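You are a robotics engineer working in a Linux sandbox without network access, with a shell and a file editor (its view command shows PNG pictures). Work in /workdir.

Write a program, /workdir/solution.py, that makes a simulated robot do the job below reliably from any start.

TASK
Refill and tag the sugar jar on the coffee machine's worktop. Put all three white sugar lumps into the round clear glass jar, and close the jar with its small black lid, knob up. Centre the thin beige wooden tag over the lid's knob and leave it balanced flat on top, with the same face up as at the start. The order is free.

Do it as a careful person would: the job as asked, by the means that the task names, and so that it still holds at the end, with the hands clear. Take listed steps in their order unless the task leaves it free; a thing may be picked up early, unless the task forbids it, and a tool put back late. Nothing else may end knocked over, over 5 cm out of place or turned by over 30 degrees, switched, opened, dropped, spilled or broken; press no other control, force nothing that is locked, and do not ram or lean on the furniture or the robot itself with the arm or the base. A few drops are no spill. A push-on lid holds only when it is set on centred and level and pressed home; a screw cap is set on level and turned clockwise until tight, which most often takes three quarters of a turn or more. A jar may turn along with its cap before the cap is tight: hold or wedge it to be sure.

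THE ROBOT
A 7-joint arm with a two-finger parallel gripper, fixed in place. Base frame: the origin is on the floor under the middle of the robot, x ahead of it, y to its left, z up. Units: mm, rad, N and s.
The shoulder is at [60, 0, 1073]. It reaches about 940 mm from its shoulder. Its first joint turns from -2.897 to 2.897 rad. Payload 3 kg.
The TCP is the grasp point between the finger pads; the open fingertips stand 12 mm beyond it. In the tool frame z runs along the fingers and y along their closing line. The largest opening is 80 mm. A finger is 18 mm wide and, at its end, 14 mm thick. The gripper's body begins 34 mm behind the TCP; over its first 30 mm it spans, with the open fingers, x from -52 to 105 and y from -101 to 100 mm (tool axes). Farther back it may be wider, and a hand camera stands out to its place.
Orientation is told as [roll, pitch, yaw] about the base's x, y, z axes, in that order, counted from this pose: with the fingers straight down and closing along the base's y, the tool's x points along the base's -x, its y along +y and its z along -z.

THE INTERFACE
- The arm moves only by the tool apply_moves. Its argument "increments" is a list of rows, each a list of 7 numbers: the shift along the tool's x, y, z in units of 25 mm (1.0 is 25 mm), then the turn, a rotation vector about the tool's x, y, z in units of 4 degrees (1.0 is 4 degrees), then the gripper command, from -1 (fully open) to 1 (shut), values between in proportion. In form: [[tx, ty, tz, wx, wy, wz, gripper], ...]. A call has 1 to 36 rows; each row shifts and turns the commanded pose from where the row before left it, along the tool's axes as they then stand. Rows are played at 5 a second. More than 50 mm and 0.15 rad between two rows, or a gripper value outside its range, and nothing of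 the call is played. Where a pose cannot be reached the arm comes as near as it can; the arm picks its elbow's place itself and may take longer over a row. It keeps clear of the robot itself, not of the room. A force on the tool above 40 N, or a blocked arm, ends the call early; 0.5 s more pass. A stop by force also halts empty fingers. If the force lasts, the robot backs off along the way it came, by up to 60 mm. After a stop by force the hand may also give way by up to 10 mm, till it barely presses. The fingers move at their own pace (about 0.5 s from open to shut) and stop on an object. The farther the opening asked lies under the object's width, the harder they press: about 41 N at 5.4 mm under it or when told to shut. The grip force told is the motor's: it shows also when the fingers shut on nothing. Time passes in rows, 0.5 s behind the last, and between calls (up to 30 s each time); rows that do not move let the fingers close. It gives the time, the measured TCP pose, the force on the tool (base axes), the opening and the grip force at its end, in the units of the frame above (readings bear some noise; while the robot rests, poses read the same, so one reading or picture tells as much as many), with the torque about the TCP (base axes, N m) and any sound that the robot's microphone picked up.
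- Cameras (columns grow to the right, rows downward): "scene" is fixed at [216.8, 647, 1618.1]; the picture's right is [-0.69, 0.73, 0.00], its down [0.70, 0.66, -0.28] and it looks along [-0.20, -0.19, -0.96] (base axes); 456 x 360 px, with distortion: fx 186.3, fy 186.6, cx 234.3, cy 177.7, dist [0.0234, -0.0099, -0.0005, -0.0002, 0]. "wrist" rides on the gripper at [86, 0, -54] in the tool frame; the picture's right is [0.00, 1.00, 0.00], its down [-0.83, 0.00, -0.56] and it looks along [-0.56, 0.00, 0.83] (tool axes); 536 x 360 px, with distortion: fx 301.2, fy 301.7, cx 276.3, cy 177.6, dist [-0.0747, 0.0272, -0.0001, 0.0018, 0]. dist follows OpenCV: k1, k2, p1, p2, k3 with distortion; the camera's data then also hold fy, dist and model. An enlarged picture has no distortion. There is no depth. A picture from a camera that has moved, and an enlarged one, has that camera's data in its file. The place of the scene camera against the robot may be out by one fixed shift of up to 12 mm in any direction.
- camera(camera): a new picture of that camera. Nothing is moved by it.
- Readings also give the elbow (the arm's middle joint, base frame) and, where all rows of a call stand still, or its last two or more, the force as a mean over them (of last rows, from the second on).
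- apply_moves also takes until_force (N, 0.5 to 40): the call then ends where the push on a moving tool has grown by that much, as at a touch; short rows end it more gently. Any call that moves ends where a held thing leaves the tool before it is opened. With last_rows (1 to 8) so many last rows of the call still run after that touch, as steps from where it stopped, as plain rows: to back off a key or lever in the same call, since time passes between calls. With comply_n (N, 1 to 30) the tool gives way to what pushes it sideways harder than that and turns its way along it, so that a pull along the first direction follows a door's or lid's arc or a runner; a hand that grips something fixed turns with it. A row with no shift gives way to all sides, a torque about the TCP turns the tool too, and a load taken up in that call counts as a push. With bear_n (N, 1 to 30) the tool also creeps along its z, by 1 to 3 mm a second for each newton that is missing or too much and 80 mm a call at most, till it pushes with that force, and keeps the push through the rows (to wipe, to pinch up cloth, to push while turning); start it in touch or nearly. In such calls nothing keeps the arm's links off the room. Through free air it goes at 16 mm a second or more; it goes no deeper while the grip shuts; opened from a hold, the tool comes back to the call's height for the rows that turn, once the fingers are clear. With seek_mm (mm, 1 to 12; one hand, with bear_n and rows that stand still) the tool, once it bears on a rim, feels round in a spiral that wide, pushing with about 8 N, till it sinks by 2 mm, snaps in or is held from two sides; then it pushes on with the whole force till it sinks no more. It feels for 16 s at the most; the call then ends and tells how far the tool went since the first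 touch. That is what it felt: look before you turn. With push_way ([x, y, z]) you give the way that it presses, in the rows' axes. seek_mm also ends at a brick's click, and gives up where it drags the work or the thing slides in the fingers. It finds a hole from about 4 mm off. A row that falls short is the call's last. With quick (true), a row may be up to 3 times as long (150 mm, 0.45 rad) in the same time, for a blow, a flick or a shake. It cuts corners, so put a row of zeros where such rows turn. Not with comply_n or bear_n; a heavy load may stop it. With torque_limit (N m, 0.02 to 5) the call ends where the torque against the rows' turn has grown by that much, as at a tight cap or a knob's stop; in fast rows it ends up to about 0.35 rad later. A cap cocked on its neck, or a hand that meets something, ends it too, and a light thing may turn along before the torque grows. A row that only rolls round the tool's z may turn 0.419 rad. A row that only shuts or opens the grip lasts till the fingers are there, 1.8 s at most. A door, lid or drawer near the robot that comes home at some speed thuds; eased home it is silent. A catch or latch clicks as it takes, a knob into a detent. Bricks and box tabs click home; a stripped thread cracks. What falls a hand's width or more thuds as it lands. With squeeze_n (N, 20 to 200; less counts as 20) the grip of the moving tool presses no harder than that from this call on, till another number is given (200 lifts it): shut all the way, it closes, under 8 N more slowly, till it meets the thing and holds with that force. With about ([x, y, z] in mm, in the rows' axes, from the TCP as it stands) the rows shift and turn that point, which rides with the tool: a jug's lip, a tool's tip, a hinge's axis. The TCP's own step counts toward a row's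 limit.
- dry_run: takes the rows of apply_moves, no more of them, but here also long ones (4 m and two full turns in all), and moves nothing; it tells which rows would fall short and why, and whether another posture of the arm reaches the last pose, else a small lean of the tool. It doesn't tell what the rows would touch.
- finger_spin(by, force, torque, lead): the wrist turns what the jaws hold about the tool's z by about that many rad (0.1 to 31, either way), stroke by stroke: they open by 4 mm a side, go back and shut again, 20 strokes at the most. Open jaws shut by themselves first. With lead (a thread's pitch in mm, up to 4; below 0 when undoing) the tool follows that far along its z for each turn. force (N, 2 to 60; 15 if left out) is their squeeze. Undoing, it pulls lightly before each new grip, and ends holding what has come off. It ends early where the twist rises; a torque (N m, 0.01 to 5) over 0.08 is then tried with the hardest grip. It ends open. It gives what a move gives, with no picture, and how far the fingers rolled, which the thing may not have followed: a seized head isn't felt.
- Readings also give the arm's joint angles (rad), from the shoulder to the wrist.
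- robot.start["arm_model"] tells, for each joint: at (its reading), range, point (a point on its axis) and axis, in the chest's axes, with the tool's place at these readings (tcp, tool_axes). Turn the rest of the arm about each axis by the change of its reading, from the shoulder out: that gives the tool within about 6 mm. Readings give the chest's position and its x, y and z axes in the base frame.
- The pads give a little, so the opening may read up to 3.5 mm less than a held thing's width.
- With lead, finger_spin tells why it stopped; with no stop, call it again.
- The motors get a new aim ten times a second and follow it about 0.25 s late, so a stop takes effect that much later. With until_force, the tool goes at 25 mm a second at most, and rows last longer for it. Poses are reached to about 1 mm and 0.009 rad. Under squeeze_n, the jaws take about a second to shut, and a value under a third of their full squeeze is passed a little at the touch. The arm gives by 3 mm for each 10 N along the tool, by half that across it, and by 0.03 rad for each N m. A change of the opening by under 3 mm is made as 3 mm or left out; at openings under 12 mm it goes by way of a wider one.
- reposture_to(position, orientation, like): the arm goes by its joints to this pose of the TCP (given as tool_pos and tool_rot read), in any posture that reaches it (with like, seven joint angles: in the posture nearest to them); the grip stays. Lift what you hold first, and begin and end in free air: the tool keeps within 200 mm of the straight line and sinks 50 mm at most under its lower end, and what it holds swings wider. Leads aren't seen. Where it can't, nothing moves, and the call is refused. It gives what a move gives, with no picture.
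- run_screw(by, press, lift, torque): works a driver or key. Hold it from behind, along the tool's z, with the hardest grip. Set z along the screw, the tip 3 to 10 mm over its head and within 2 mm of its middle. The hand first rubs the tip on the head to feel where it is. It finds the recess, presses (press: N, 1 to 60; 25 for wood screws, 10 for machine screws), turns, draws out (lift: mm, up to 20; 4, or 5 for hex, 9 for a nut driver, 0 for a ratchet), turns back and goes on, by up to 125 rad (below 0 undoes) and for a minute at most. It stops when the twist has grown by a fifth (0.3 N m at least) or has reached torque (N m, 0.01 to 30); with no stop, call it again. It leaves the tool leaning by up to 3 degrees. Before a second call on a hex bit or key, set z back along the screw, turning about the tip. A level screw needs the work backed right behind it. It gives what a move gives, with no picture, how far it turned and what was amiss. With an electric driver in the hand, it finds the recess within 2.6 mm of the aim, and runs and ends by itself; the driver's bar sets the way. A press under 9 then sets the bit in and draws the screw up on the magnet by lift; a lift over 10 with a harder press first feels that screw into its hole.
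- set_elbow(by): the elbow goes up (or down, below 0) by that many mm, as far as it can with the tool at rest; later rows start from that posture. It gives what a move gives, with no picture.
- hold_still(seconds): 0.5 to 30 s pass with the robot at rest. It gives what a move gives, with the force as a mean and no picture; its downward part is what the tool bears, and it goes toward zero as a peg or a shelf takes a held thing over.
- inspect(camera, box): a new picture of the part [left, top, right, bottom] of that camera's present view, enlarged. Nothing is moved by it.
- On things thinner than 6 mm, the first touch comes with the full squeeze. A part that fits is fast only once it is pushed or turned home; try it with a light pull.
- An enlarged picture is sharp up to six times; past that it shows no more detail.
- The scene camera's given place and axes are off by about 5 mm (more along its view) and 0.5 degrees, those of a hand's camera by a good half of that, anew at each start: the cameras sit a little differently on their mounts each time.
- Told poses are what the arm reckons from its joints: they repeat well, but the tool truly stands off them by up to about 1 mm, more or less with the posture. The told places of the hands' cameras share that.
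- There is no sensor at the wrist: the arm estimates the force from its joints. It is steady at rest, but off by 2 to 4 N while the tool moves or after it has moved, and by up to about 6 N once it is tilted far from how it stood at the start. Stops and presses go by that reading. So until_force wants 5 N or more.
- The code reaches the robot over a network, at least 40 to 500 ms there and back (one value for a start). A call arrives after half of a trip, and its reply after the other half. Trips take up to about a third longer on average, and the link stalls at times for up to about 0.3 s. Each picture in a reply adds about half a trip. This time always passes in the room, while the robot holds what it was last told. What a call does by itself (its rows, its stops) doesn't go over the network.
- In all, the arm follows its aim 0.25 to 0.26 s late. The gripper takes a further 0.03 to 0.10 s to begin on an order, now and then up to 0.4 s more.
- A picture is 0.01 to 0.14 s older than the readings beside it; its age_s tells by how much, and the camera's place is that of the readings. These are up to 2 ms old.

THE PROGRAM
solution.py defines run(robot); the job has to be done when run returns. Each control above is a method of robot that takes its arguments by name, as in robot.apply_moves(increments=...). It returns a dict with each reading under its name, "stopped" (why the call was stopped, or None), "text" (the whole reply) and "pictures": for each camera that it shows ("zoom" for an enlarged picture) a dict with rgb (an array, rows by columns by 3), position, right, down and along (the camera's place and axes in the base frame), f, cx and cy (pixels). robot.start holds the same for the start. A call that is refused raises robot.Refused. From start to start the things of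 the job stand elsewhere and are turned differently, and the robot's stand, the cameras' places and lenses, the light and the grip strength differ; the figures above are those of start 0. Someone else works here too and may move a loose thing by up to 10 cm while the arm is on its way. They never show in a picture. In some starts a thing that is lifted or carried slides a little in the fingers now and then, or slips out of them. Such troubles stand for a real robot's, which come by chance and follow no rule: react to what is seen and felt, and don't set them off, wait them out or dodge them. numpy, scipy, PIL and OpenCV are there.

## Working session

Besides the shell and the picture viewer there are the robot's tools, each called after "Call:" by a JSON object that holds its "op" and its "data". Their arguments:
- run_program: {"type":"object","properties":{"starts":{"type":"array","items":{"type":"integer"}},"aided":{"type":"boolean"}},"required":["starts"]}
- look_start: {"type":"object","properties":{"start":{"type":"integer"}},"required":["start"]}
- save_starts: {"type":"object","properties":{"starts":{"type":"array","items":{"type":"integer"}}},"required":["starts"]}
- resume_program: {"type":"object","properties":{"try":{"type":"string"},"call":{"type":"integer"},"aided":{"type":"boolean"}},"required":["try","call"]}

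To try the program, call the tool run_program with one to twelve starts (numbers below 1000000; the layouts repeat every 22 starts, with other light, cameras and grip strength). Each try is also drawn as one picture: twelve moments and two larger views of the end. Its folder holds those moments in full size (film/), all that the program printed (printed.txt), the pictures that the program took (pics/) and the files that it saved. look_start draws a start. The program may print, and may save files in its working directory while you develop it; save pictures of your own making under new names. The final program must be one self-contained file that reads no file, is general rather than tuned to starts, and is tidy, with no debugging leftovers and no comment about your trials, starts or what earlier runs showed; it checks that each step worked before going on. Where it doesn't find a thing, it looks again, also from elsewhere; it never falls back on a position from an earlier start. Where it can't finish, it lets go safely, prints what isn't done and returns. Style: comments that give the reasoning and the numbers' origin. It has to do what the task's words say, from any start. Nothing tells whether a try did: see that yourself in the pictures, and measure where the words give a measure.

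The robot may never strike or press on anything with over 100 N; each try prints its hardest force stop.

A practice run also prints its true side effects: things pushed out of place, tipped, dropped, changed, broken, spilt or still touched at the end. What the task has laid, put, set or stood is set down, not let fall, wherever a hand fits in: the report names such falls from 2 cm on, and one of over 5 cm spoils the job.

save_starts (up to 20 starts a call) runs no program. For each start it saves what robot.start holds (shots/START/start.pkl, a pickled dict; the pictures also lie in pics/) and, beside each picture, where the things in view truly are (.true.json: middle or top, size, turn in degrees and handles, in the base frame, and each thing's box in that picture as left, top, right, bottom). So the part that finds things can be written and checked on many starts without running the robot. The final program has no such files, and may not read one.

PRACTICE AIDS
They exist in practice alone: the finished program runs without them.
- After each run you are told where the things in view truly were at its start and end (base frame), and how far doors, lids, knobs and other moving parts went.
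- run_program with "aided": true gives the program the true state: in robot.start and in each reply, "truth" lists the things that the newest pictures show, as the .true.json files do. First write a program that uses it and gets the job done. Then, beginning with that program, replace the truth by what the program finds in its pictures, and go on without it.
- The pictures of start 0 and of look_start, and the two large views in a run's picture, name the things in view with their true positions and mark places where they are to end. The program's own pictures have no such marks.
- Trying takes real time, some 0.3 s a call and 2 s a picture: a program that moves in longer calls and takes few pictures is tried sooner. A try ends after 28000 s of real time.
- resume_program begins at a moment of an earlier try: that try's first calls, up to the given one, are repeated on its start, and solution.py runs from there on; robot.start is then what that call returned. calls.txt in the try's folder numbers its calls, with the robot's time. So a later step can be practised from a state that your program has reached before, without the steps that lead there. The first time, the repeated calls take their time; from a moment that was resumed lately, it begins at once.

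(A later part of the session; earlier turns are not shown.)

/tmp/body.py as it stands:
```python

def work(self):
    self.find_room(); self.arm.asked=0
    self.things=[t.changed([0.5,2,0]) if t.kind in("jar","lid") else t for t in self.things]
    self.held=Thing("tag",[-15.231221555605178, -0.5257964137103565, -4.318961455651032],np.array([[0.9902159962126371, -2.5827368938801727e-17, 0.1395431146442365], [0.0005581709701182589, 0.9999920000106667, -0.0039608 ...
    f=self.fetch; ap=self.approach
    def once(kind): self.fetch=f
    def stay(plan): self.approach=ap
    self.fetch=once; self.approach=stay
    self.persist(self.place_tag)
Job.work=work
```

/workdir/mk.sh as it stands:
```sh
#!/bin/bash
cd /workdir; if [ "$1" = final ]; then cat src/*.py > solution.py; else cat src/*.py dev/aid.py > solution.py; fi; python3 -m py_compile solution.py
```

```bash
cd /workdir && sed -n 470,920p src/f_job.py
```

```text
            gap = min([thing.distance(place) for thing in self.things if thing.kind != "jar"]
                      + [jar.distance(place) - 70 for jar in self.all("jar")]
                      + [room.distance(place)])
            if gap > 55:
                for yaw in room.facing + np.arange(-4, 4) * np.pi / 4:
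                    cost = abs(u) / 300 + abs(yaw - room.facing) / 3 - min(gap, 100) / 100
                    ways.append(way_down(cost, self.arm.opening + 14,
                                         pose_over(place, yaw, self.held), room))
        return self.plan(ways, self.things, [])

    def plan_perch(self, bearing):
        """The plan for laying the tag across the coaster's edge, near this bearing from its middle.
        It comes in lengthwise and low: should it slip, it can't land on its other face."""
        coaster, ways = self.the("coaster"), []
        for yaw in bearing + np.arange(-6, 7) * 0.3:
            outward = turn(UP * yaw)[:, 0]
            pose = pose_over(coaster.foot + outward * PERCH + UP * COASTER_H, yaw, self.held)
            outside = shifted(pose, outward * 55 + UP * 22)
            if self.room.inset(outside[:3]) > 60:
                ways.append(Way(abs(yaw - bearing), GRIPS["tag"][0], [outside, pose]))
        return self.plan(ways, self.things, [coaster], 0)

    # ---- taking and carrying

    def raise_elbow(self):
        """Move by move the elbow drifts aside, till the shoulder is at its limits. So it is set
        upright again now and then, in the free air before the worktop."""
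        arm = self.arm
        if abs(arm.joints[2]) > 0.6 and self.look_round([(0, -260, 300, 0, 0)]):
            x, y, _ = arm.pose[:3] - self.chain.points[0]
            arm.reposture([np.arctan2(y, x), arm.joints[1], 0, arm.joints[3], 0, *arm.joints[5:]])

    def slidable(self, parts, shift, beside):
        """Whether the jar's way is free, and the hand can push it along there."""
        length = np.linalg.norm(shift)
        wall = np.vstack([parts[0].placed(circle(JAR_R + 5, 2)) + shift * mm / length
                          for mm in np.arange(length, min(20, length / 2), -25)])
        gaps = [self.room.inset(wall), self.room.distance(wall)]
        return (np.min(gaps + [other.distance(wall) for other in beside]) > 0
                and self.plan(pushes(parts[0], shift, parts), beside + parts, parts) is not None)

    def jar_takes(self, kind, things):
        """Whether the hand finds room over the jar with this kind. The tag needs the most."""
        if kind == "lump":
            return self.plan_seat(Thing(kind, np.zeros(3)), things) is not None
        tag = Thing("tag", self.room.origin)
        return any(self.settable(tag, grasps(tag, self.room, [lean])[0], things) for lean in LEANS)

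    def plan_return(self, parts, beside):
        """The shift that takes the jar to its place, or else to 25 mm from there; or None."""
        for shift in self.home - parts[0].foot + np.vstack([np.zeros(3), circle(25, 0, 8)]):
            if (np.linalg.norm(shift) > 10 and self.slidable(parts, shift, beside)
                    and self.jar_takes("tag", beside + [part.changed(shift) for part in parts])):
                return shift
        return None

    def plan_push(self, thing):
        """A short shift of the jar after which the hand fits in at the thing."""
        parts = self.jar_things()
        jar, beside = parts[0], self.others(*parts)
        taking = [way for way in grasps(thing, self.room) if self.fits(way, [thing, *parts])]
        away = np.arctan2(*(jar.foot - thing.foot)[1::-1])
        bearings = away + np.array(sorted(np.arange(-7, 8) * np.pi / 12, key=abs))
        shifts = [turn(UP * bearing)[:, 0] * mm for mm in (25, 44, 65) for bearing in bearings]
        if self.from_home(jar) > 20:
            shifts.insert(0, self.home - jar.foot)
        for shift in sorted(shifts, key=lambda s: self.from_home(jar.changed(s)) > IN_PLACE):
            moved = [part.changed(shift) for part in parts]
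            if (not self.slidable(parts, shift, beside)
                    or not self.plan(taking, beside + moved, [thing])):
                continue
            if self.from_home(moved[0]) <= IN_PLACE:
                if self.jar_takes("tag", beside + moved):
                    return shift
            # It may leave its place only for a lump: it can go back before it is closed.
            elif (thing.kind == "lump" and self.jar_takes("lump", beside + moved)
                  and self.plan_return(moved, self.others(thing, *parts)) is not None):
                return shift
        raise Trouble(f"the hand finds no room at the {thing.kind}")

    def return_jar(self):
        """Slides the jar back to its place. Returns whether there was a way to."""
        parts = self.jar_things()
        shift = self.plan_return(parts, self.others(*parts))
        if shift is not None:
            self.slide_jar(shift)
        return shift is not None

    def slide_jar(self, shift):
        arm, parts = self.arm, self.jar_things()
        plan = self.plan(pushes(parts[0], shift, parts), self.things, parts)
        hover, start, touch, end = self.approach(plan).poses
        self.mind_jar(self.look())
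        arm.go(start)
        for pose in (touch, end):
            arm.feel(pose, 15, 3)
        arm.grip(80)        # else the jar may stay wedged and come back with the fingers
        self.things = self.others(*parts) + [part.changed(shift) for part in parts]
        self.astray = self.from_home(self.the("jar"))
        for change in (start - touch, hover - start):
            arm.go(arm.pose + change)
        self.survey()
        self.astray = self.from_home(self.the("jar"))

    def take(self, thing, plan, stay_low=False):
        """Goes to the thing, measuring it twice on the way, and lifts it."""
        arm = self.arm
        _, squeeze, (narrowest, widest) = GRIPS[thing.kind]
        way = self.approach(plan)
        *entry, halt, grasp = way.poses
        halt = halt - grasp
        for corners in (entry[1:], []):
            view = self.look()
            if not self.on_jar(thing):
                self.mind_jar(view)
            old, thing = thing, self.confirm(thing, view)
            spin = 0 if thing.kind == "lid" else wrap(thing.yaw - old.yaw)
            # Where the hand has no room to follow a lump's turn, the pads make up for 0.2 rad.
            spins = [spin, spin - np.clip(spin, -0.2, 0.2)] if thing.kind == "lump" else [spin]
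            ends = [grasp + np.r_[thing.foot - old.foot, spin, 0, 0] for spin in spins]
            *corners, grasp = self.first_clear([[*corners, end + halt, end] for end in ends],
                                               [thing])
            for pose in corners:
                arm.go(pose)
        if thing.kind == "tag":
            # Each mm of hold on its edge counts, so the fingertips find the worktop by touch.
            arm.go(shifted(grasp, UP * 9))
            arm.touch(shifted(grasp, -UP * 4))
            if arm.pose[2] > grasp[2] + 3:
                raise Trouble("the fingers didn't come down beside the tag")
        elif arm.feel(grasp) and arm.pose[2] > grasp[2] + 2:
            raise Trouble(f"the fingers met something on the way to the {thing.kind}")
        held = thing.carried(arm.pose, ZERO)
        held.foot[1] = 0        # the fingers centre it as they shut ...
        if thing.kind == "lid":     # ... and set its knob upright between them
            held = held.changed(0, (held.axes[1, 2], 0, 0))
        arm.grip(0, squeeze_n=squeeze)
        if not narrowest < arm.opening < widest:
            arm.grip(way.opening)
            raise Trouble(f"the fingers didn't get the {thing.kind}")
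        self.held, self.things = held, self.others(thing)
        way_back = [arm.pose + halt, *map(arm.near, entry[::-1])]
        arm.sweep(way_back[:-1] if stay_low else way_back, 15)
        self.check_hold()

    def lay(self, pose, opening, beyond=10):
        """Lowers the load to where it bears, at most this far beyond the pose, and lets go."""
        arm = self.arm
        arm.touch(backed(pose, -beyond))
        if arm.pose[2] > pose[2] + 15:
            raise Trouble(f"the {self.held.kind} met something on its way down")
        self.things.append(self.held.carried(ZERO, pose))
        arm.grip(opening)
        self.held = None

    def put_down(self):
        """Sets the load on the worktop; there it comes to lie flat again."""
        arm = self.arm
        way = self.approach(self.plan_put_down())
        *entry, last = way.poses
        self.mind_jar(self.look())
        for pose in entry[1:]:
            arm.go(pose)
        self.lay(last, way.opening)
        arm.sweep([arm.near(pose) for pose in entry[::-1]], 10)

    def perch(self, tag):
        """On the worktop the pads get hold of only 2 mm of the tag's edge, so the least slide
        would drop it, perhaps onto the jar and over. It is therefore first laid across the
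        coaster's edge, where the fingers can reach past it. Returns whether that was done."""
        arm = self.arm
        if raised(tag, self.room) or not self.all("coaster") or self.perchings == self.TRIES:
            return False
        bearing = np.arctan2(*(tag.foot - self.the("coaster").foot)[1::-1])
        ways = [way._replace(cost=way.cost + 0.2 * abs(wrap(way.poses[-1][3] - bearing)))
                for way in grasps(tag, self.room, LEANS)]
        plan = self.plan(ways, self.things, [tag])
        if not plan:
            return False
        self.perchings += 1
        self.take(tag, plan, stay_low=True)
        self.approach(self.plan_perch(bearing))
        view = self.look()
        self.check_hold()
        self.measure_held(view)
        coaster = self.confirm(self.the("coaster"), self.past_load(view))
        place = coaster.foot + turn(UP * arm.pose[3]) @ [PERCH, 0, COASTER_H]
        pose = pose_over(place, arm.pose[3], self.held)
        arm.go(shifted(pose, UP * 12))
        # The fingertips are level with the tag's underside, and shouldn't press on the coaster.
        self.lay(pose, GRIPS["tag"][0], -1.5)
        self.withdraw()
        return True

    def fetch(self, kind):
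        """Takes the thing of this kind that is nearest to the jar; or, if the hand finds no room
        there, the next one. If it finds room at none, the thing or the jar has to give way."""
        for _ in range(6):
            self.raise_elbow()
            self.the(kind)
            # Someone may have moved the jar to where the hand doesn't fit in above it.
            if (self.from_home(self.the("jar")) > 20 and not self.jar_takes(kind, self.things)
                    and self.return_jar()):
                continue
            things = sorted(self.all(kind), key=self.the("jar").apart)
            if kind == "tag" and self.perch(things[0]):
                continue
            for thing in things:
                plan = self.plan_grasp(thing, self.things)
                if plan:
                    low = kind != "lump" and thing.apart(self.the("jar")) > WARY + 50
                    self.take(thing, plan, stay_low=low)
                    if low and not self.carry_low():
                        self.withdraw()
                    return
            plan = kind != "lump" and self.plan(grasps(thing, self.room), self.things, [thing])
            if plan:
                self.take(thing, plan)
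                self.put_down()
                self.survey()
            else:
                self.slide_jar(self.plan_push(things[0]))
        raise Trouble(f"the hand finds no room at the {kind}")

    def carry_low(self):
        """From a high fall the lid may land on its knob, and the tag on its other face, which no
        picture would tell. So they are turned and carried low, as far as the jar allows.
        Returns whether there was a way to."""
        arm, room, here = self.arm, self.room, self.arm.pose
        plan, planner = self.plan_seat(self.held, self.things), self.planner(self.things)
        if plan is None:
            return False
        hover, (u, _, h) = plan[0][-1], room.local(here[:3])
        nearest = room.local(self.the("jar").foot)[0] + WARY
        # Square to the brewer, the hand needs the least room to rise before it.
        square = hover[3] - wrap(hover[3] - room.facing, np.pi)
        for v, yaw in itertools.product((-95, -115, -130), (hover[3], square)):
            front = np.r_[room.at(u, v, h), here[3:]]
            stop = np.r_[room.at(nearest, v, h), yaw, here[4:]]
            for corners in ([stop], [front, stop], [np.r_[front[:3], stop[3:]], stop]):
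                joints = planner.clear(arm.joints, path([here, *corners], 20, 0.15), planner.ROOMY)
                if joints is not None and planner.route(joints, stop, hover):
                    arm.sweep(corners, 15)
                    return True
        return False

    def holding(self):
        return self.held is not None and self.arm.opening > GRIPS[self.held.kind][2][0]

    def check_hold(self):
        if not self.holding():
            raise Trouble(f"the {self.held.kind} has slipped out of the fingers")

    def bring(self):
        """Carries the load to its hover over the jar, wherever that is now, and measures both."""
        self.the("jar")
        for _ in range(4):
            self.approach(self.plan_seat(self.held, self.things))
            view = self.look()
            self.check_hold()
            if self.held.kind != "lump":
                self.measure_held(view)
            if self.measure_jar(self.peek() if self.hides_jar(view) else view):
                return
            self.spoilt.append(self.goal)
            self.seek_jar()
        raise Trouble("the jar doesn't stay in its place")

    def seat_from_here(self):
        """The pose at which the load stands level on the jar; or None if the hand has no room to
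        lean for that. The tag may then stay up to 10 degrees aslant: let go, it settles by 2 mm."""
        pose, load = self.arm.pose, self.held.carried(ZERO, self.arm.pose)
        place = self.the("jar").foot + UP * SEATS[load.kind][0]
        seats = [pose_over(place, pose[3], self.held)]
        if load.kind == "tag" and load.tilt < 0.175:
            seats.append(shifted(pose, place - load.foot + UP * KNOB_R * load.tilt))
        return next((seat for seat in seats
                     if self.is_clear([shifted(seat, UP * 15), seat], self.jar_things())), None)

    def set_on_jar(self, force):
        """Centres the load over the jar and lowers it until it bears.
        Returns by how much it then stands too high."""
        arm, seat = self.arm, None
        for _ in range(4):
            if seat is None:
                self.bring()
                seat = self.seat_from_here()
            if seat is None:
                continue
            arm.go(shifted(seat, UP * 15))
            view = self.look()
            self.check_hold()
            self.measure_held(view)
            if self.held.kind == "tag" and not self.hides_jar(view):
                self.check_jar(view)
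            seat = self.seat_from_here()
            if (seat is not None and np.linalg.norm((seat - arm.pose)[:2]) < 1.2
                    and np.linalg.norm((seat - arm.pose)[4:]) < 0.04):
                break
        else:
            raise Trouble(f"the {self.held.kind} doesn't come level over the jar's middle")
        if not arm.touch(shifted(seat, -UP * 10), force):
            raise Trouble(f"the {self.held.kind} met nothing to stand on")
        return arm.pose[2] - seat[2]

    def let_go(self, by):
        rise = SEATS[self.held.kind][1]
        self.arm.grip(self.arm.opening + by)
        self.held = None
        self.arm.sweep([shifted(self.arm.pose, UP * 10)], 4)
        self.arm.sweep([shifted(self.arm.pose, UP * (rise - 10))], 15)

    def step_back(self):
        """Between the tag and the wall cupboard there may be less room than a route asks for.
        So the hand leaves by whichever way to the air before the brewer is the roomiest."""
        arm, planner, here = self.arm, self.planner(self.things), self.arm.pose
        ways = [way for way in planner.ways_out(here)
                if way and self.room.local(way[-1][:3])[1] < -150]
        gaps = [planner.least_gap(arm.joints, path([here, *way], 15, 0.1)) for way in ways]
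        if ways and max(gaps) > planner.TIGHT:
            arm.sweep(ways[np.argmax(gaps)], 15)

    # ---- the three steps

    def add_lump(self):
        arm = self.arm
        self.fetch("lump")
        self.bring()
        inside = np.r_[self.the("jar").foot + UP * SEATS["lump"][0], arm.pose[3:]]
        arm.go(shifted(inside, UP * 35))
        self.check_jar(self.look())
        inside[:2] = self.the("jar").foot[:2]
        if arm.feel(inside, 7, 3) and arm.pose[2] > inside[2] + 6:
            raise Trouble("the fingers met the jar's rim")
        self.check_hold()
        self.let_go(5)
        self.filled += 1

    def fill_jar(self):
        while self.all("lump"):
            self.add_lump()
            if not self.all("lump"):
                self.survey()   # none may be left on the worktop

    def put_jar_back(self):
        if self.astray > IN_PLACE:
            self.raise_elbow()
            self.return_jar()
        if self.astray > IN_PLACE:
            raise Trouble("the jar didn't go back to its place")

    def close_jar(self):
        self.fetch("lid")
        # On the rim instead of in the mouth, the plug would stand 6 mm high.
        if self.set_on_jar(10) > 3.5:
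            raise Trouble("the lid doesn't sink into the jar")
        rim = self.the("jar")
        self.things.append(Thing("lid", rim.foot + UP * SEAT_H))
        self.let_go(14)
        # The plug has 3.5 mm of play in the mouth.
        if not self.measure_jar(self.look()) or self.the("lid").apart(rim) > 4:
            raise Trouble("the lid doesn't sit in the jar's mouth")
        self.closed = True

    def place_tag(self):
        if not self.closed:
            self.close_jar()
        self.fetch("tag")
        if self.set_on_jar(6) > 4:
            raise Trouble("the tag doesn't lie on the knob")
        tag = Thing("tag", self.the("jar").foot + UP * KNOB_H,
                    turn(UP * self.held.carried(ZERO, self.arm.pose).yaw))
        self.things.append(tag)
        self.let_go(14)
        view = self.look()
        self.step_back()
        tag = self.confirm(tag, view)
        if tag.score < SURE["tag"] or tag.apart(self.the("lid")) > 3:
            raise Trouble("the tag doesn't lie flat and centred")
        for view in self.look_round(LOOKOUTS[:1]):
            self.confirm(tag, view)
        self.tagged = True

    # ---- setbacks

    def withdraw(self):
        """Back along the fingers till their tips are above the jar. From under the brewer's
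        overhang the hand first slides out, as it came in."""
        arm, planner, here = self.arm, self.planner(self.things), self.arm.pose
        height = here[2] - self.room.top
        if height > HOVER - 3:
            return
        high = backed(here, (HOVER - height) / -axes_of(here)[2, 2])
        choices = [[high]] + [[low, shifted(low, aside), shifted(high, aside)]
                              for low in (backed(here, 20), here)
                              for aside in ASIDES @ self.room.axes.T]
        gaps = [planner.least_gap(arm.joints, path([here, *way], 15, 1)) for way in choices]
        for pose in choices[np.argmax(np.minimum(gaps, planner.TIGHT))]:
            before = arm.pose
            if arm.feel(pose, 15, 5):
                arm.sweep([before], 5)
                raise Trouble("the hand met something on its way out")

    def clear_hand(self):
        self.arm.rest()
        if not self.holding():
            self.held = None
        self.withdraw()
        if self.held:
            self.put_down()

    def persist(self, step):
        """Does the step. After a setback, it begins anew with an empty hand and a new look."""
        for attempt in range(self.TRIES):
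            try:
                if attempt:
                    self.clear_hand()
                    self.survey()
                return step()
            except Trouble as trouble:
                print(f"Setback: {trouble}.")
                if self.holding() or not self.held:     # a slip is no fault of the way
                    self.spoilt.append(self.goal)
        self.clear_hand()
        self.survey()

    def work(self):
        self.find_room()
        for step in (self.fill_jar, self.put_jar_back, self.close_jar):
            self.persist(step)
        if self.closed:
            self.persist(self.place_tag)

    def undone(self):
        return [words for words, done in (
            (f"only {self.filled} of the lumps are known to be in the jar", self.filled >= 3),
            ("the jar isn't back in its place", self.astray <= IN_PLACE),
            ("the jar isn't closed", self.closed),
            ("the tag isn't on the knob", self.tagged)) if not done]


def run(robot):
    job = Job(robot)
    try:
        job.work()
    except Trouble as trouble:
        print(f"Stopped: {trouble}.")
    for words in job.undone():
        print(f"Not done: {words}.")
```

```bash
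cd /workdir && awk 'length>100' src/*.py; ./mk.sh; ls runs | tail -30; cat dev/callof.py; cat dev/mkresume.py; cat dev/aid.py; cat /tmp/ed.py; nproc
```

```text
054_start173
056_start173
057_start180
057_start181
057_start182
057_start183
057_start184
057_start185
057_start186
057_start187
057_start188
057_start189
057_start190
057_start191
058_start185
060_start185
061_start185
062_start192
062_start193
062_start194
062_start195
062_start196
062_start197
062_start198
062_start199
062_start200
062_start201
062_start202
062_start203
063_start200
# usage: callof.py RUN PICTURE [n] -> the calls from that picture on
import sys,glob
run,pic=sys.argv[1:3]; n=int(sys.argv[3]) if len(sys.argv)>3 else 9
P=sorted({f.split('/')[-1][:3] for f in glob.glob(f'runs/{run}/pics/*.png')})[1:]
C=open(f'runs/{run}/calls.txt').read().split('\n'); I=[i for i,c in enumerate(C) if 'camera' in c or 'inspect' in c]
i=I[P.index(pic)]; print(' | '.join(C[i:i+n]))
# usage: mkresume.py RUN START LOOK body.py  -> solution.py that rebuilds the Job's knowledge of that moment
import sys,pickle,numpy as np,glob
run,start,k,body=sys.argv[1:5]
S=pickle.load(open(f'shots/{start}/start.pkl','rb')); l=pickle.load(open(f'runs/{run}/log.pkl','rb'))[int(k)]
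L=lambda x: None if x is None else np.asarray(x).tolist()
src=''.join(open(f).read() for f in sorted(glob.glob('src/*.py')))+open('dev/aid.py').read()
src+=f'''
_chain=Chain.__init__
Chain.__init__=lambda s,st: _chain(s,{ {k:S[k] for k in ('arm_model','chest position')}!r})
def find_room(self):
    self.room=Room({L(l['room'][0])},{float(l['room'][1])}); self.mount=np.array({L(l['mount'])})
    self.things=[Thing(k,f,np.array(a),None if s is None else np.array(s)) for k,f,a,s in {[(t[0],L(t[1]),L(t[2]),L(t[3])) for t in l['things']]}]
    self.arm.rest(); self.arm.asked=self.arm.opening
Job.find_room=find_room
_init=Job.__init__
def init(self,robot):
    robot.start=robot.hold_still(seconds=0.5); _init(self,robot)
Job.__init__=init
'''+open(body).read()
open('solution.py','w').write(src)


# ======================= development logging (not part of the final program)
import pickle, time, traceback
np.set_printoptions(precision=1, suppress=True, linewidth=200)
LOG = []
KIND = {'sugar lump': 'lump', 'sugar lump jar': 'jar', 'wooden jar tag': 'tag', 'sugar jar lid': 'lid'}
STATE = {}
DBG = open('dbg.txt', 'w')
_print = print
def print(*a, **k):
    _print(*a, file=DBG, flush=True)
    if str(a[0]).startswith(('Setback', 'Stopped', 'Not done')): _print(str(a[0])[:90])


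class Spy:
    def __init__(s, r): s.r = r; s.start = r.start; s.Refused = r.Refused; s.truth = None; s.n = 0
    def __getattr__(s, name):
        def call(**kw):
            out = getattr(s.r, name)(**kw); s.n += 1
            if name in ('camera', 'inspect'): s.truth = out.get('truth'); s.pic = list(out['pictures'].values())[0]
            elif out.get('stopped') or 'heard' in out['text']:
                print(f'  [{s.n}] stop:', str(out.get('stopped'))[:70], out['tool_pos'], 'w', out['gripper_width'], [l for l in out['text'].split('\n') if 'heard' in l])
            return out
        return call


def show(t, room): return f"{t.kind}{room.local(t.foot)} y{np.degrees(wrap(t.yaw - room.yaw)):.0f} t{np.degrees(t.tilt):.1f} s{t.score:.2f}"
def true_things(T):
    T = T['things'] if isinstance(T, dict) else T
    return [(KIND[t['name']], np.array([*t['centre'][:2], t['foot_top_z'][0]]), t['yaw'], t['tilt']) for t in T or [] if t['name'] in KIND]
def err(job, t):
    c = [x for x in true_things(job.robot.truth) if x[0] == t.kind]
    if not c: return ''
    x = min(c, key=lambda x: np.linalg.norm(x[1] - t.foot))
    return f" err{t.foot - x[1]} truetilt {x[3]}"


_look = Job.look
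def look(self, box=None):
    v = _look(self, box)
    import inspect as I
    who = '/'.join(f.function for f in I.stack()[1:6] if f.function not in ('wrapped', 'work', 'run', '_run'))
    LOG.append(dict(tag=who, pic=v.picture, rd={k: x for k, x in self.arm.reading.items() if k != 'pictures'}, truth=self.robot.truth, mount=self.mount,
                    room=self.room and (self.room.origin.copy(), self.room.yaw), call=self.robot.n, closed=self.closed,
                    things=[(t.kind, t.foot, t.axes, t.size) for t in self.things], held=self.held and (self.held.kind, self.held.foot, self.held.axes, self.held.size)))
    for k, p, yaw, tilt in true_things(self.robot.truth):
        old = STATE.setdefault(k, [])
        if not any(np.linalg.norm(p - o) < 2.5 for o in old):
            if old and not (self.held and self.held.kind == k and np.linalg.norm(p - v.pose[:3]) < 60) and (k != 'lump' or len(old) >= 3):
                print(f'  TRUTH new place: {k} {self.room.local(p)} tilt {tilt} (look {len(LOG) - 1})')
            old.append(p)
        if self.held and self.held.kind == k and np.linalg.norm(p - v.pose[:3]) < 60:
            print(f'  TRUTH in hand: {k} {(p - v.pose[:3]) @ axes_of(v.pose)} tilt {tilt} w {self.arm.opening} (look {len(LOG) - 1})')
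    return v
Job.look = look


def spy(name, after):
    f = getattr(Job, name)
    def wrapped(self, *a, **k):
        out = f(self, *a, **k)
        print(f'[{self.robot.n}|{len(LOG) - 1}|{self.arm.reading["time_s"]:.0f}s] {name}:', after(self, out, *a))
        return out
    setattr(Job, name, wrapped)


def posetxt(j, p): return None if p is None else f"{j.room.local(p[:3])} {np.degrees([wrap(p[3] - j.room.facing), p[4], p[5]])}"
spy('take_stock', lambda j, o, *a: '; '.join(show(t, j.room) for t in j.things))
spy('find_room', lambda j, o: f"{j.room.origin} {np.degrees(j.room.yaw):.2f} mount {j.mount[:3]} {np.degrees(j.mount[3:]).round(2).tolist()}")
spy('confirm', lambda j, o, *a: show(o, j.room) + err(j, o))
spy('approach', lambda j, o, *a: posetxt(j, o.poses[-1]) + f' open {o.opening} q3 {j.arm.joints[2]:.2f}')
spy('take', lambda j, o, t, p: f"{t.kind} w {j.arm.opening}")
spy('measure_jar', lambda j, o, *a: f"{o} " + show(j.jar_things()[-1], j.room) + err(j, j.jar_things()[-1]))
spy('seek_jar', lambda j, o, *a: show(j.jar_things()[-1], j.room) + err(j, j.jar_things()[-1]))
spy('measure_held', lambda j, o, v: f"{j.held.foot @ FINGERS_DOWN} tilt {np.degrees(j.held.tilt):.1f} s{j.held.score:.2f}" + err(j, j.held.carried(ZERO, v.pose)))
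spy('slide_jar', lambda j, o, *a: '')
_rep = Arm.reposture
def reposture(self, like):
    p = self.pose; _rep(self, like); print('reposture', np.round(like, 2).tolist(), self.joints.tolist(), self.pose - p, self.reading.get('stopped'))
Arm.reposture = reposture
spy('put_down', lambda j, o, *a: '')
_match = match_held
def match_held(lid, view):
    f = _match(lid, view); print('   match', (f.foot - lid.foot) @ axes_of(view.pose), f'{np.degrees(turn_vector(f.axes @ lid.axes.T) @ axes_of(view.pose))} {f.score:.2f}'); return f
spy('set_on_jar', lambda j, o, *a: f"{o:.1f}")
def show_truth(robot): return ''
_run = run
def run(robot):
    try: _run(Spy(robot))
    except Exception: print(traceback.format_exc()); _print('EXCEPTION')
    finally: pickle.dump(LOG, open('log.pkl', 'wb')); print('cpu', time.process_time()); print('END', show_truth(robot))
import re
def sub(path, old, new):
    s = open(path).read(); assert s.count(old) == 1, (path, s.count(old), old[:60]); open(path, 'w').write(s.replace(old, new))
2
```

```bash
cd /workdir && sed -n 1,200p dev/sim.py
```

```text
# kinematic dry run of the whole job with true places instead of pictures
exec(open('dev/lib.py').read())
class R: pass
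def dry(s,move=None,verbose=False):
    room,T=world(s); r=R(); r.start=start(s); j=Job(r); j.room=room; arm=j.arm; log=[]
    j.home=[t for t in T if t.kind=='jar'][0].foot.copy()
    if move: move(room,T)
    W=list(T); j.things=list(T)
    def jump(corners):
        tr=j.chain.follow(arm.joints,path([arm.pose,*corners],20,.15))
        if tr is None: raise Trouble('SIM joints')
        p=corners[-1]
        arm.reading=dict(arm.reading,**{'joint angles':tr[-1],'tool_pos':p[:3],'tool_rot':[-p[5],p[4],wrap(p[3])]})
    arm.sweep=lambda c,mm=0: jump(c); arm.rest=lambda: None; arm.can_sweep=lambda c: True; j.look=lambda: None
    def feel(p,force=7,mm=2):
        if force in (10,6): p=shifted(p,UP*8)
        if force==7 and j.held and j.held.kind!='lump': p=backed(p,10) if sys._getframe(1).f_code.co_name=='lay' else p
        if force==7 and not j.held and arm.opening>50 and arm.opening<75 and sys._getframe(1).f_code.co_name=='take': p=shifted(p,UP*4)
        if force==15 and mm==3:
            log.append(f'PUSH {room.local(j.the("jar").foot)[:2].round()}')
        jump([arm.near(p)]); return force in (10,6)
    arm.feel=feel; arm.touch=lambda p,force=7: touch(p,force); j.hides_jar=lambda v: False
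    def touch(p,force):
        who=sys._getframe(2).f_code.co_name
        jump([arm.near(shifted(p,UP*10) if who=="set_on_jar" else backed(p,10) if who=='lay' else shifted(p,UP*4))]); return True
    def grip(o,**k):
        arm.asked=o; arm.reading=dict(arm.reading,gripper_width=o if o else {30:15,80:15,36:17,62:47,72:47,56:47}[round(arm.opening)])
    arm.grip=grip
    j.past_load=lambda v: v; j.take_stock=lambda v: None; j.confirm=lambda t,v: (setattr(t,'score',1),t)[1]; j.mind_jar=lambda v: None; j.measure_jar=lambda v: True; j.check_jar=lambda v: None; j.measure_held=lambda v: None
    ap=j.approach
    def approach(pl):
        w=ap(pl); p=w.poses[-1]; sl=len(w.poses)>3 and w.opening!=75
        log.append(f"{'>' if j.held else {30:'L',80:'RAKE',36:'lid',62:'tag',75:'push',72:'TAG',56:'deep'}[w.opening]}{'/'*int(sl)}{np.degrees([wrap(p[3]-room.facing),p[4],p[5]]).round().astype(int).tolist()}".replace(' ','').replace(',0]',']')); return w
    def reposture(like):
        q=j.chain.follow(np.array(like),[arm.pose]); log.append('RE' if q else 'REFAIL')
        if q: arm.reading=dict(arm.reading,**{'joint angles':q[0]})
    arm.reposture=reposture
    j.approach=approach
    pd=j.put_down
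    def put_down():
        h=j.held; g=arm.grip; log.append('draw')
        def gr(o,**k): g(o)
        arm.grip=gr
        try: pd()
        finally: arm.grip=g
    j.put_down=put_down
    t0=time.time(); n=len(j.look_round(LOOKOUTS)); ok=True
    try: j.fill_jar(); j.put_jar_back(); j.close_jar(); getattr(move,'late',lambda *a:0)(room,j); j.place_tag(); log.append('end h %.0f'%room.local(arm.pose[:3])[2])
    except Trouble as e: log.append('FAIL '+str(e)); ok=False
    if verbose or not ok: print(s,n,' '.join(log),f'{time.time()-t0:.0f}s',flush=True)
    return ok,j
if __name__=='__main__':
    for s in [int(x) for x in sys.argv[1:]] or range(22): dry(s,verbose=True)
```

```bash
cd /workdir && (timeout 550 python3 dev/sim.py 0 2 6 9 13 21 2>&1 | cut -c1-260); cat runs/062_start197/printed.txt | head -30
```

```text
0 6 L[-17,0] >[0,0] L[20,-6] >[0,0] L[-3,0] >[0,0] lid[0,0] >[0,0] tag[30,0] >[128,0] deep[128,0] >[0,0] end h 365 3s
2 6 RE L[-9,-6] >[0,0] L[45,0] >[0,0] L/[-110,29] >[0,0] lid[0,0] >[0,0] tag[98,0] >[143,0] deep[143,0] >[0,0] end h 365 4s
6 5 L[-36,0] >[-68,0] L[5,0] >[-68,0] push[-73,-9] PUSH [-173.  100.] PUSH [-173.  100.] L/[90,17] >[0,0] push[-73,0] PUSH [-235.   81.] PUSH [-235.   81.] lid/[150,0] >[-68,0] RE tag/[-66,0] >[128,0] deep[128,0] >[-68,0] end h 365 54s
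9 5 L[24,0] >[0,-9] L[-29,0] >[0,-9] L/[-42,-6] >[0,-9] lid[0,-9] >[0,-9] tag[58,0] >[157,0] deep[157,9] >[-135,9] end h 365 9s
13 6 L[-12,-11] >[0,0] L[4,0] >[0,0] L/[-13,-23] >[0,0] lid[0,0] >[0,0] tag[72,0] >[147,0] deep[147,0] >[0,0] end h 365 4s
21 6 RE L[-34,0] >[-22,0] L[-115,40] >[-22,0] L[4,0] >[-22,0] lid[0,0] >[-22,0] tag/[-19,0] >[99,0] deep[99,0] >[22,0] end h 365 7s
Setback: the arm stopped in row 6: the held thing left the tool; the commanded pose is now the measured one.
Setback: the lid is no longer where it was.
Setback: the lid is no longer where it was.
Setback: the lid is no longer where it was.
Setback: the fingers met something on the way to the lid.
Setback: the lid is no longer where it was.
Setback: the lid is no longer where it was.
Setback: the lid is no longer where it was.
Setback: the arm stopped in row 4: the held thing left the tool; the commanded pose is now the measured one.
Setback: the fingers met something on the way to the lid.
Setback: the lid is no longer where it was.
Setback: the lid is no longer where it was.
Not done: the jar isn't closed.
Not done: the tag isn't on the knob.
```

Call:
{"op": "run_program", "data": {"starts": [197,200], "aided": true}}

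```text
start 197: the program ran to its end; ended at 561 s after 318 calls; force stops 0; side effects: none; picture: runs/064_start197/film.png
truly, at the start (base frame, mm): sugar lump jar middle [301.0, 628.0, 962.0], turned -3.0 degrees; sugar jar lid middle [608.0, 311.0, 941.0], turned -45.0 degrees; wooden jar tag middle [513.0, 379.0, 917.0], turned -154.0 degrees
truly, at the end (base frame, mm): sugar lump middle [287.0, 643.0, 927.0], turned 146.0 degrees; sugar lump jar middle [301.0, 628.0, 962.0], turned -4.0 degrees; sugar lump middle [299.0, 619.0, 927.0], turned -144.0 degrees; sugar lump middle [319.0, 633.0, 929.0], turned -63.0 degrees; sugar jar lid middle [301.0, 628.0, 1022.0], turned -90.0 degrees; wooden jar tag middle [300.0, 628.0, 1042.0], turned -113.0 degrees; brew button middle [418.0, 517.0, 1114.0], slid to -0.0 (shut 0.0, open 3.0); brewer pod lid middle [475.0, 546.0, 1190.0], turned to -0.0 degrees (shut 0.0, open 85.0); brewer cup size dial middle [550.0, 511.0, 1119.0], turned to 0.0 degrees (shut 0.0, open 90.0); pod coffee brewer middle [537.0, 608.0, 1043.0], turned -45.0 degrees
truly, parts that move: brew button slides from 0 (shut) to 3 (open) mm: -0 at the start, -0 to -0 on the way, -0 at the end; brewer pod lid turns from 0 (shut) to 85 (open) degrees: -0 at the start, -0 to -0 on the way, -0 at the end; brewer cup size dial turns from 0 (shut) to 90 (open) degrees: 0 at the start, 0 to 0 on the way, 0 at the end; range front left knob turns from 0 (shut) to 270 (open) degrees: 0 at the start, 0 to 0 on the way, 0 at the end; range back left knob turns from 0 (shut) to 270 (open) degrees: 0 at the start, 0 to 0 on the way, 0 at the end; coffee corner cupboard right door turns from 0 (shut) to 100 (open) degrees: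 0 at the start, 0 to 0 on the way, 0 at the end
Setback: the arm stopped in row 11: the held thing left the tool; the commanded pose is no
Setback: the arm stopped in row 4: the held thing left the tool; the commanded pose is now

start 200: the program ran to its end; ended at 962 s after 460 calls; force stops 0; side effects: none; picture: runs/064_start200/film.png
truly, at the start (base frame, mm): sugar lump middle [597.0, 5.0, 921.0], turned -9.0 degrees; sugar lump jar middle [575.0, 201.0, 962.0], turned 4.0 degrees; sugar lump middle [548.0, -21.0, 921.0], turned 45.0 degrees; sugar lump middle [763.0, -150.0, 921.0], turned 70.0 degrees; sugar jar lid middle [650.0, -260.0, 941.0], turned -90.0 degrees; wooden jar tag middle [500.0, -149.0, 917.0], turned -82.0 degrees; brewer pod lid middle [722.0, 0.0, 1190.0], turned to -0.0 degrees (shut 0.0, open 85.0)
truly, at the end (base frame, mm): sugar lump middle [586.0, 209.0, 929.0], turned 91.0 degrees; sugar lump jar middle [575.0, 201.0, 962.0], turned 5.0 degrees; sugar lump middle [566.0, 212.0, 929.0], turned 132.0 degrees; sugar lump middle [551.0, 202.0, 929.0], turned -48.0 degrees; sugar jar lid middle [576.0, 200.0, 1022.0], turned -82.0 degrees; wooden jar tag middle [575.0, 201.0, 1042.0], turned 180.0 degrees; brew button middle [661.0, 20.0, 1114.0], slid to -0.0 (shut 0.0, open 3.0); brewer pod lid middle [722.0, 0.0, 1190.0], turned to -0.0 degrees (shut 0.0, open 85.0); brewer cup size dial middle [750.0, -78.0, 1119.0], turned to 0.0 degrees (shut 0.0, open 90.0); pod coffee brewer middle [810.0, 0.0, 1043.0], turned -90.0 degrees
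truly, parts that move: brewer pod lid turns from 0 (shut) to 85 (open) degrees: -0 at the start, -0 to -0 on the way, -0 at the end; brewer cup size dial turns from 0 (shut) to 90 (open) degrees: 0 at the start, 0 to 0 on the way, 0 at the end; brew button slides from 0 (shut) to 3 (open) mm: -0 at the start, -0 to -0 on the way, -0 at the end; range front left knob turns from 0 (shut) to 270 (open) degrees: 0 at the start, 0 to 0 on the way, 0 at the end; range back left knob turns from 0 (shut) to 270 (open) degrees: 0 at the start, 0 to 0 on the way, 0 at the end; coffee corner cupboard right door turns from 0 (shut) to 100 (open) degrees: 0 at the start, 0 to 0 on the way, 0 at the end
Setback: the arm stopped in row 7: the held thing left the tool; the commanded pose is now
Setback: the arm stopped in row 7: the held thing left the tool; the commanded pose is now
Setback: the arm stopped in row 21: the held thing left the tool; the commanded pose is no
Setback: the arm stopped in row 9: the held thing left the tool; the commanded pose is now
```

```bash
cd /workdir && grep -n -v "^   match" runs/064_start197/dbg.txt | cut -c1-230 | sed -n 1,120p
```

```text
1:[22|5|24s] take_stock: jar[-178.7    5.8    0. ] y-0 t0.0 s0.74; lid[264.9  -1.4   8. ] y45 t0.0 s1.28; coaster[265.    0.1   0. ] y0 t0.0 s0.85; tag[148.8 -19.7   0. ] y71 t0.0 s0.85; lump[116.3  83.7   0. ] y58 t0.0 s1.00; lum
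2:[34|8|41s] take_stock: jar[-180.6    6.9    0. ] y0 t0.0 s1.00; lid[260.1   0.6   8. ] y45 t0.0 s1.33; coaster[260.8   1.5  -0. ] y-0 t0.0 s0.93; tag[145.6 -18.3   0. ] y71 t0.0 s1.00; lump[-244.  -165.8    0. ] y-33 t0.0 s1.00;
3:[34|8|41s] find_room: [423.4 496.  915.6] -45.18 mount [-0.2 41.1 90.1] [0.22, 0.03, -0.0]
4:reposture [1.05, -0.79, 0.0, 2.27, 0.0, 1.58, -0.14] [0.778, -0.637, 0.201, 2.29, 0.117, 1.48, 0.157] [ 0.4  0.3 -0.2 -0.  -0.  -0. ] None
5:[41|9|70s] approach: [-244.  -165.8   15. ] [-33.4   0.    0. ] open 30 q3 0.70
6:[43|10|71s] confirm: lump[-243.4 -166.1    0. ] y-33 t0.0 s1.00 err[ 0.1 -0.4  0.6] truetilt 0
7:[49|11|80s] confirm: lump[-243.3 -165.7   -0. ] y-33 t0.0 s1.00 err[ 0.4 -0.3  0.6] truetilt 0
8:[56|11|94s] take: lump w 15.5
9:[57|11|98s] approach: [-180.6    6.9   83. ] [-22.5   0.    0. ] open 30 q3 0.57
10:  TRUTH in hand: lump [ 0.1 -0.4 15.9] tilt 0 w 15.5 (look 12)
11:[59|12|99s] measure_jar: True jar[-180.5    6.2    0. ] y0 t0.0 s0.99 err[-0.4  0.4  0.6] truetilt 0
12:  TRUTH in hand: lump [-0.5 -0.1 16.1] tilt 0 w 15.5 (look 13)
13:[65|13|105s] measure_jar: True jar[-180.     6.3    0. ] y-0 t0.0 s0.98 err[-0.   0.   0.6] truetilt 0
14:[72|13|132s] approach: [118.   81.7  18. ] [-112.4   40.1    0. ] open 30 q3 0.27
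15:[74|14|134s] confirm: lump[113.5  83.    0. ] y-37 t0.0 s1.00 err[-0.7 -0.   0.6] truetilt 0
16:[80|15|143s] confirm: lump[113.6  83.1  -0. ] y-36 t0.0 s1.00 err[-0.6 -0.1  0.6] truetilt 0
17:[85|15|155s] take: lump w 15.2
18:[88|15|172s] approach: [-180.     6.3   83. ] [-45.   0.   0.] open 30 q3 0.56
19:  TRUTH new place: lump [-179.2    5.5    5.4] tilt 0 (look 16)
20:  TRUTH in hand: lump [-3.3 -0.2 28.3] tilt 41 w 15.0 (look 16)
21:[90|16|174s] measure_jar: True jar[-179.9    5.9    0. ] y-0 t0.0 s1.00 err[-0.2 -0.3  0.6] truetilt 0
22:  TRUTH in hand: lump [-3.  -0.3 27.9] tilt 41 w 15.0 (look 17)
23:[96|17|180s] measure_jar: True jar[-179.7    6.2    0. ] y0 t0.0 s1.00 err[ 0.1 -0.1  0.6] truetilt 0
24:[102|17|194s] approach: [ 139.8 -156.4   15. ] [5.9 0.  0. ] open 30 q3 0.24
25:  TRUTH new place: lump [-172.2   21.1    5.4] tilt 90 (look 18)
26:[104|18|195s] confirm: lump[ 140.5 -156.4    0. ] y4 t0.0 s1.00 err[0.5 0.1 0.6] truetilt 0
27:[110|19|204s] confirm: lump[ 140.5 -156.    -0. ] y4 t0.0 s1.00 err[0.7 0.4 0.6] truetilt 0
28:[115|19|216s] take: lump w 15.5
29:[116|19|223s] approach: [-179.7    6.2   83. ] [-45.   0.   0.] open 30 q3 0.57
30:  TRUTH in hand: lump [ 0.6 -0.5 15.6] tilt 1 w 15.5 (look 20)
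31:[118|20|224s] measure_jar: True jar[-180.4    6.3    0. ] y0 t0.0 s0.99 err[-0.2  0.4  0.6] truetilt 0
32:  TRUTH in hand: lump [ 0.3  0.1 15.3] tilt 1 w 15.5 (look 21)
33:[124|21|230s] measure_jar: True jar[-179.9    6.4    0. ] y0 t0.0 s1.00 err[0.1 0.1 0.6] truetilt 0
34:  TRUTH new place: lump [-200.4    6.9    5.4] tilt 180 (look 22)
35:  TRUTH new place: lump [-175.    -1.5    5.4] tilt 0 (look 22)
36:[140|24|252s] take_stock: jar[-180.5    7.7    0. ] y-0 t0.0 s1.00; lid[260.    0.1   8. ] y45 t0.0 s1.30; coaster[260.2   1.6  -0. ] y0 t0.0 s0.84; tag[145.3 -18.2   0. ] y71 t0.0 s1.00
37:reposture [1.05, -0.65, 0.0, 2.29, 0.0, 1.49, 0.1] [0.969, -0.627, 0.059, 2.29, 0.037, 1.477, 0.227] [-0.3 -0.1  0.5  0.   0.   0. ] None
38:[147|25|268s] approach: [260.    0.1  40. ] [0. 0. 0.] open 36 q3 -0.21
39:[149|26|269s] confirm: lid[260.4   1.    8. ] y45 t0.0 s1.39 err[-0.4  0.9  0.6] truetilt 0
40:[155|27|277s] confirm: lid[260.6   1.8   8. ] y45 t0.0 s1.32 err[0.4 1.4 0.6] truetilt 0
41:[162|27|289s] take: lid w 17.2
42:[164|27|300s] approach: [-180.5    7.7  120.7] [-45.    0.1  -0. ] open 36 q3 0.06
43:  TRUTH in hand: lid [ 1.1 -0.1 33.3] tilt 1 w 17.2 (look 28)
45:[166|28|302s] measure_held: [-0.   0.  31.7] tilt 0.1 s0.00 err[1.1 0.1 1.6] truetilt 1
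46:[166|28|302s] measure_jar: True jar[-180.1    6.5    0. ] y-0 t0.0 s1.00 err[0.1 0.3 0.6] truetilt 0
47:  TRUTH in hand: lid [ 0.2 -0.1 32.8] tilt 0 w 17.2 (look 29)
49:[172|29|308s] measure_held: [-0.   0.  31.7] tilt 0.1 s0.00 err[0.2 0.1 1.1] truetilt 0
50:  [173] stop: stopped in row 22: the force on the tool changed by as much as was ask [301.1, 628.7, 1036.4] w 17.2 []
51:[173|29|315s] set_on_jar: 0.1
52:  TRUTH new place: lid [-180.6    5.5   88.4] tilt 0 (look 30)
53:[178|30|320s] measure_jar: True lid[-180.9    5.8   89. ] y45 t0.0 s0.61 err[0.  0.4 0.6] truetilt 0
54:[180|30|327s] approach: [145.3 -18.2  12. ] [-18.9   0.    0. ] open 62 q3 -0.17
55:[182|31|328s] confirm: tag[146. -18.   0.] y71 t0.0 s1.00 err[0.5 0.7 0.6] truetilt 0
56:[192|32|345s] confirm: tag[146.1 -17.9  -0. ] y71 t0.0 s1.00 err[0.6 0.7 0.6] truetilt 0
57:  [197] stop: stopped in row 13: the force on the tool changed by as much as was ask [513.8, 379.4, 928.1] w 62.0 []
58:  [199] stop: stopped in row 11: the held thing left the tool; the commanded pose is [462.6, 331.3, 946.9] w 31.2 []
59:Setback: the arm stopped in row 11: the held thing left the tool; the commanded pose is now the measured one.
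60:  TRUTH new place: tag [144.9 -65.6  -0.6] tilt 0 (look 33)
61:[213|35|377s] take_stock: jar[-181.5    6.2    0. ] y45 t0.0 s0.00; lid[-181.5    6.2   89. ] y45 t0.0 s0.72; coaster[260.2   1.4  -0. ] y-0 t0.0 s0.82; tag[144.2 -64.5   0. ] y71 t0.0 s1.00
62:[215|35|388s] approach: [144.2 -64.5  12. ] [-18.9   0.    0. ] open 62 q3 -0.17
63:[217|36|389s] confirm: tag[144.6 -64.6   0. ] y71 t0.0 s1.00 err[0.5 0.9 0.6] truetilt 0
64:[223|37|398s] confirm: tag[144.9 -64.4  -0. ] y71 t0.0 s1.00 err[0.8 0.8 0.6] truetilt 0
65:  [230] stop: stopped in row 14: the force on the tool changed by as much as was ask [480.2, 348.2, 927.8] w 62.0 []
66:  [232] stop: stopped in row 4: the held thing left the tool; the commanded pose is  [480.4, 348.2, 957.9] w 29.5 []
67:Setback: the arm stopped in row 4: the held thing left the tool; the commanded pose is now the measured one.
68:[246|40|432s] take_stock: jar[-181.3    6.1    0. ] y45 t0.0 s0.00; lid[-181.3    6.1   89. ] y45 t0.0 s0.69; coaster[260.3   1.3  -0. ] y0 t0.0 s0.81; tag[143.6 -65.2   0. ] y72 t0.0 s1.00
69:[248|40|444s] approach: [143.6 -65.2  12. ] [-17.8   0.    0. ] open 62 q3 -0.07
70:[250|41|445s] confirm: tag[143.9 -65.4   0. ] y72 t0.0 s1.00 err[-0.5  0.8  0.6] truetilt 0
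71:[256|42|454s] confirm: tag[144.2 -65.1  -0. ] y72 t0.0 s1.00 err[-0.1  0.8  0.6] truetilt 0
72:  [265] stop: stopped in row 13: the force on the tool changed by as much as was ask [478.7, 348.3, 927.9] w 62.5 []
73:[267|42|470s] take: tag w 47.0
74:[268|42|476s] approach: [219.4 -22.   20.3] [119.7  -0.    0. ] open 62 q3 0.07
75:  TRUTH in hand: tag [ 0.1  0.1 13.5] tilt 1 w 47.0 (look 43)
77:[270|43|477s] measure_held: [ 0.4  0.  11.6] tilt 0.6 s0.00 err[0.4 0.  1.9] truetilt 1
78:[270|43|477s] confirm: coaster[261.    1.2  -0. ] y0 t0.0 s0.85
79:[279|43|497s] approach: [207.9 -28.8  12. ] [119.3   0.    0. ] open 56 q3 0.03
80:  TRUTH new place: tag [220.4 -22.2   7.4] tilt 0 (look 44)
81:[281|44|498s] confirm: tag[219.7 -22.6   8. ] y-151 t0.0 s1.00 err[-0.8  0.2  0.6] truetilt 0
82:[287|45|507s] confirm: tag[218.9 -22.8   8. ] y-151 t0.0 s0.76 err[-1.5  0.6  0.6] truetilt 0
83:  [296] stop: stopped in row 13: the force on the tool changed by as much as was ask [548.2, 328.6, 928.2] w 56.0 []
84:[298|45|523s] take: tag w 47.0
85:[301|45|538s] approach: [-186.6   18.9  129.6] [22.5  0.1  0.3] open 62 q3 0.25
86:  TRUTH in hand: tag [15.8 -0.5  5.7] tilt 0 w 47.0 (look 46)
88:[303|46|539s] measure_held: [15.2  0.   4.6] tilt 0.3 s0.00 err[-0.2  0.8  1.1] truetilt 0
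89:[303|46|539s] measure_jar: True lid[-180.6    5.8   89. ] y45 t0.0 s1.00 err[0.3 0.1 0.6] truetilt 0
90:  TRUTH in hand: tag [15.6  0.   5.5] tilt 0 w 47.0 (look 47)
92:[307|47|542s] measure_held: [15.2  0.   4.6] tilt 0.3 s0.00 err[0.2 0.4 0.9] truetilt 0
93:[307|47|542s] measure_jar: True lid[-180.7    5.8   89. ] y45 t0.0 s1.00 err[0.1 0.2 0.6] truetilt 0
94:  [308] stop: stopped in row 20: the force on the tool changed by as much as was ask [305.8, 641.9, 1045.2] w 47.0 []
95:[308|47|547s] set_on_jar: -0.0
96:  TRUTH new place: tag [-180.6    5.5  124.4] tilt 0 (look 48)
97:[314|48|557s] confirm: tag[-180.6    5.7  125. ] y112 t0.0 s0.98 err[0.2 0.1 0.6] truetilt 0
98:[318|49|561s] confirm: tag[-180.8    5.6  125. ] y112 t0.0 s1.00 err[-0.   0.2  0.6] truetilt 0
99:cpu 64.521319533
100:END 
```

```bash
cd /workdir && grep -n -E "Setback|TRUTH new|find_room|stop:|take:" runs/064_start200/dbg.txt | cut -c1-200
```

```text
3:[28|6|46s] find_room: [650.6   0.3 916. ] -90.22 mount [-3.8 39.5 92.3] [0.02, 0.1, -0.04]
7:[45|8|101s] take: lump w 15.2
16:[77|12|164s] take: lump w 15.2
18:  TRUTH new place: lump [-208.4  -66.4    5. ] tilt 90 (look 13)
26:[111|16|236s] take: lump w 15.2
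28:  TRUTH new place: lump [-205.3  -92.4    5. ] tilt 90 (look 17)
33:  TRUTH new place: lump [-210.3  -85.4    5. ] tilt 90 (look 19)
34:  TRUTH new place: lump [-201.3 -100.4    5. ] tilt 90 (look 19)
39:[154|23|328s] take: lid w 17.2
48:  [165] stop: stopped in row 22: the force on the tool changed by as much as was ask [575.7, 200.2, 1038.0] w 17.2 []
50:  TRUTH new place: lid [-199.4  -75.4   88. ] tilt 0 (look 26)
55:  [185] stop: stopped in row 13: the force on the tool changed by as much as was ask [501.1, -149.8, 927.8] w 62.0 []
56:[187|28|400s] take: tag w 47.2
57:  [188] stop: stopped in row 7: the held thing left the tool; the commanded pose is  [555.4, -189.1, 957.8] w 7.4 []
58:Setback: the arm stopped in row 7: the held thing left the tool; the commanded pose is now the measured one.
59:  TRUTH new place: tag [ 175.8 -115.    -1. ] tilt 0 (look 29)
64:  [221] stop: stopped in row 13: the force on the tool changed by as much as was ask [534.2, -173.5, 928.1] w 61.6 []
65:[223|33|475s] take: tag w 47.2
72:  TRUTH new place: tag [232.5 -37.7   7. ] tilt 0 (look 35)
75:  [252] stop: stopped in row 14: the force on the tool changed by as much as was ask [599.7, -223.3, 927.9] w 56.2 []
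76:[254|36|535s] take: tag w 47.2
77:  [256] stop: stopped in row 7: the held thing left the tool; the commanded pose is  [554.2, -60.1, 1041.7] w 16.8 []
78:Setback: the arm stopped in row 7: the held thing left the tool; the commanded pose is now the measured one.
79:  TRUTH new place: tag [  59.8 -109.4   -1. ] tilt 0 (look 37)
85:  [307] stop: stopped in row 13: the force on the tool changed by as much as was ask [541.8, -60.6, 927.9] w 61.6 []
86:[309|46|656s] take: tag w 47.2
93:  TRUTH new place: tag [219.4 -21.8   7. ] tilt 0 (look 48)
96:  [338] stop: stopped in row 14: the force on the tool changed by as much as was ask [621.4, -206.7, 928.0] w 56.2 []
97:[340|49|719s] take: tag w 47.2
98:  [341] stop: stopped in row 21: the held thing left the tool; the commanded pose is [555.4, -59.5, 957.7] w 25.0 []
99:Setback: the arm stopped in row 21: the held thing left the tool; the commanded pose is now the measured one.
100:  TRUTH new place: tag [  59.9 -138.4   -1. ] tilt 0 (look 50)
105:  [374] stop: stopped in row 13: the force on the tool changed by as much as was ask [512.9, -60.0, 927.9] w 62.4 []
106:[376|54|791s] take: tag w 47.2
107:  [377] stop: stopped in row 9: the held thing left the tool; the commanded pose is  [548.6, -111.1, 957.6] w 25.4 []
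108:Setback: the arm stopped in row 9: the held thing left the tool; the commanded pose is now the measured one.
109:  TRUTH new place: tag [ 101.8 -108.2   -1. ] tilt 0 (look 55)
114:  [408] stop: stopped in row 14: the force on the tool changed by as much as was ask [542.7, -101.9, 928.1] w 61.6 []
115:[410|59|859s] take: tag w 47.2
122:  TRUTH new place: tag [221.4 -25.8   7. ] tilt 0 (look 61)
125:  [437] stop: stopped in row 14: the force on the tool changed by as much as was ask [615.2, -209.0, 928.0] w 56.2 []
126:[439|62|918s] take: tag w 47.2
136:  [450] stop: stopped in row 18: the force on the tool changed by as much as was ask [590.4, 200.2, 1045.5] w 47.2 []
138:  TRUTH new place: tag [-200.4  -76.4  124. ] tilt 0 (look 65)
```

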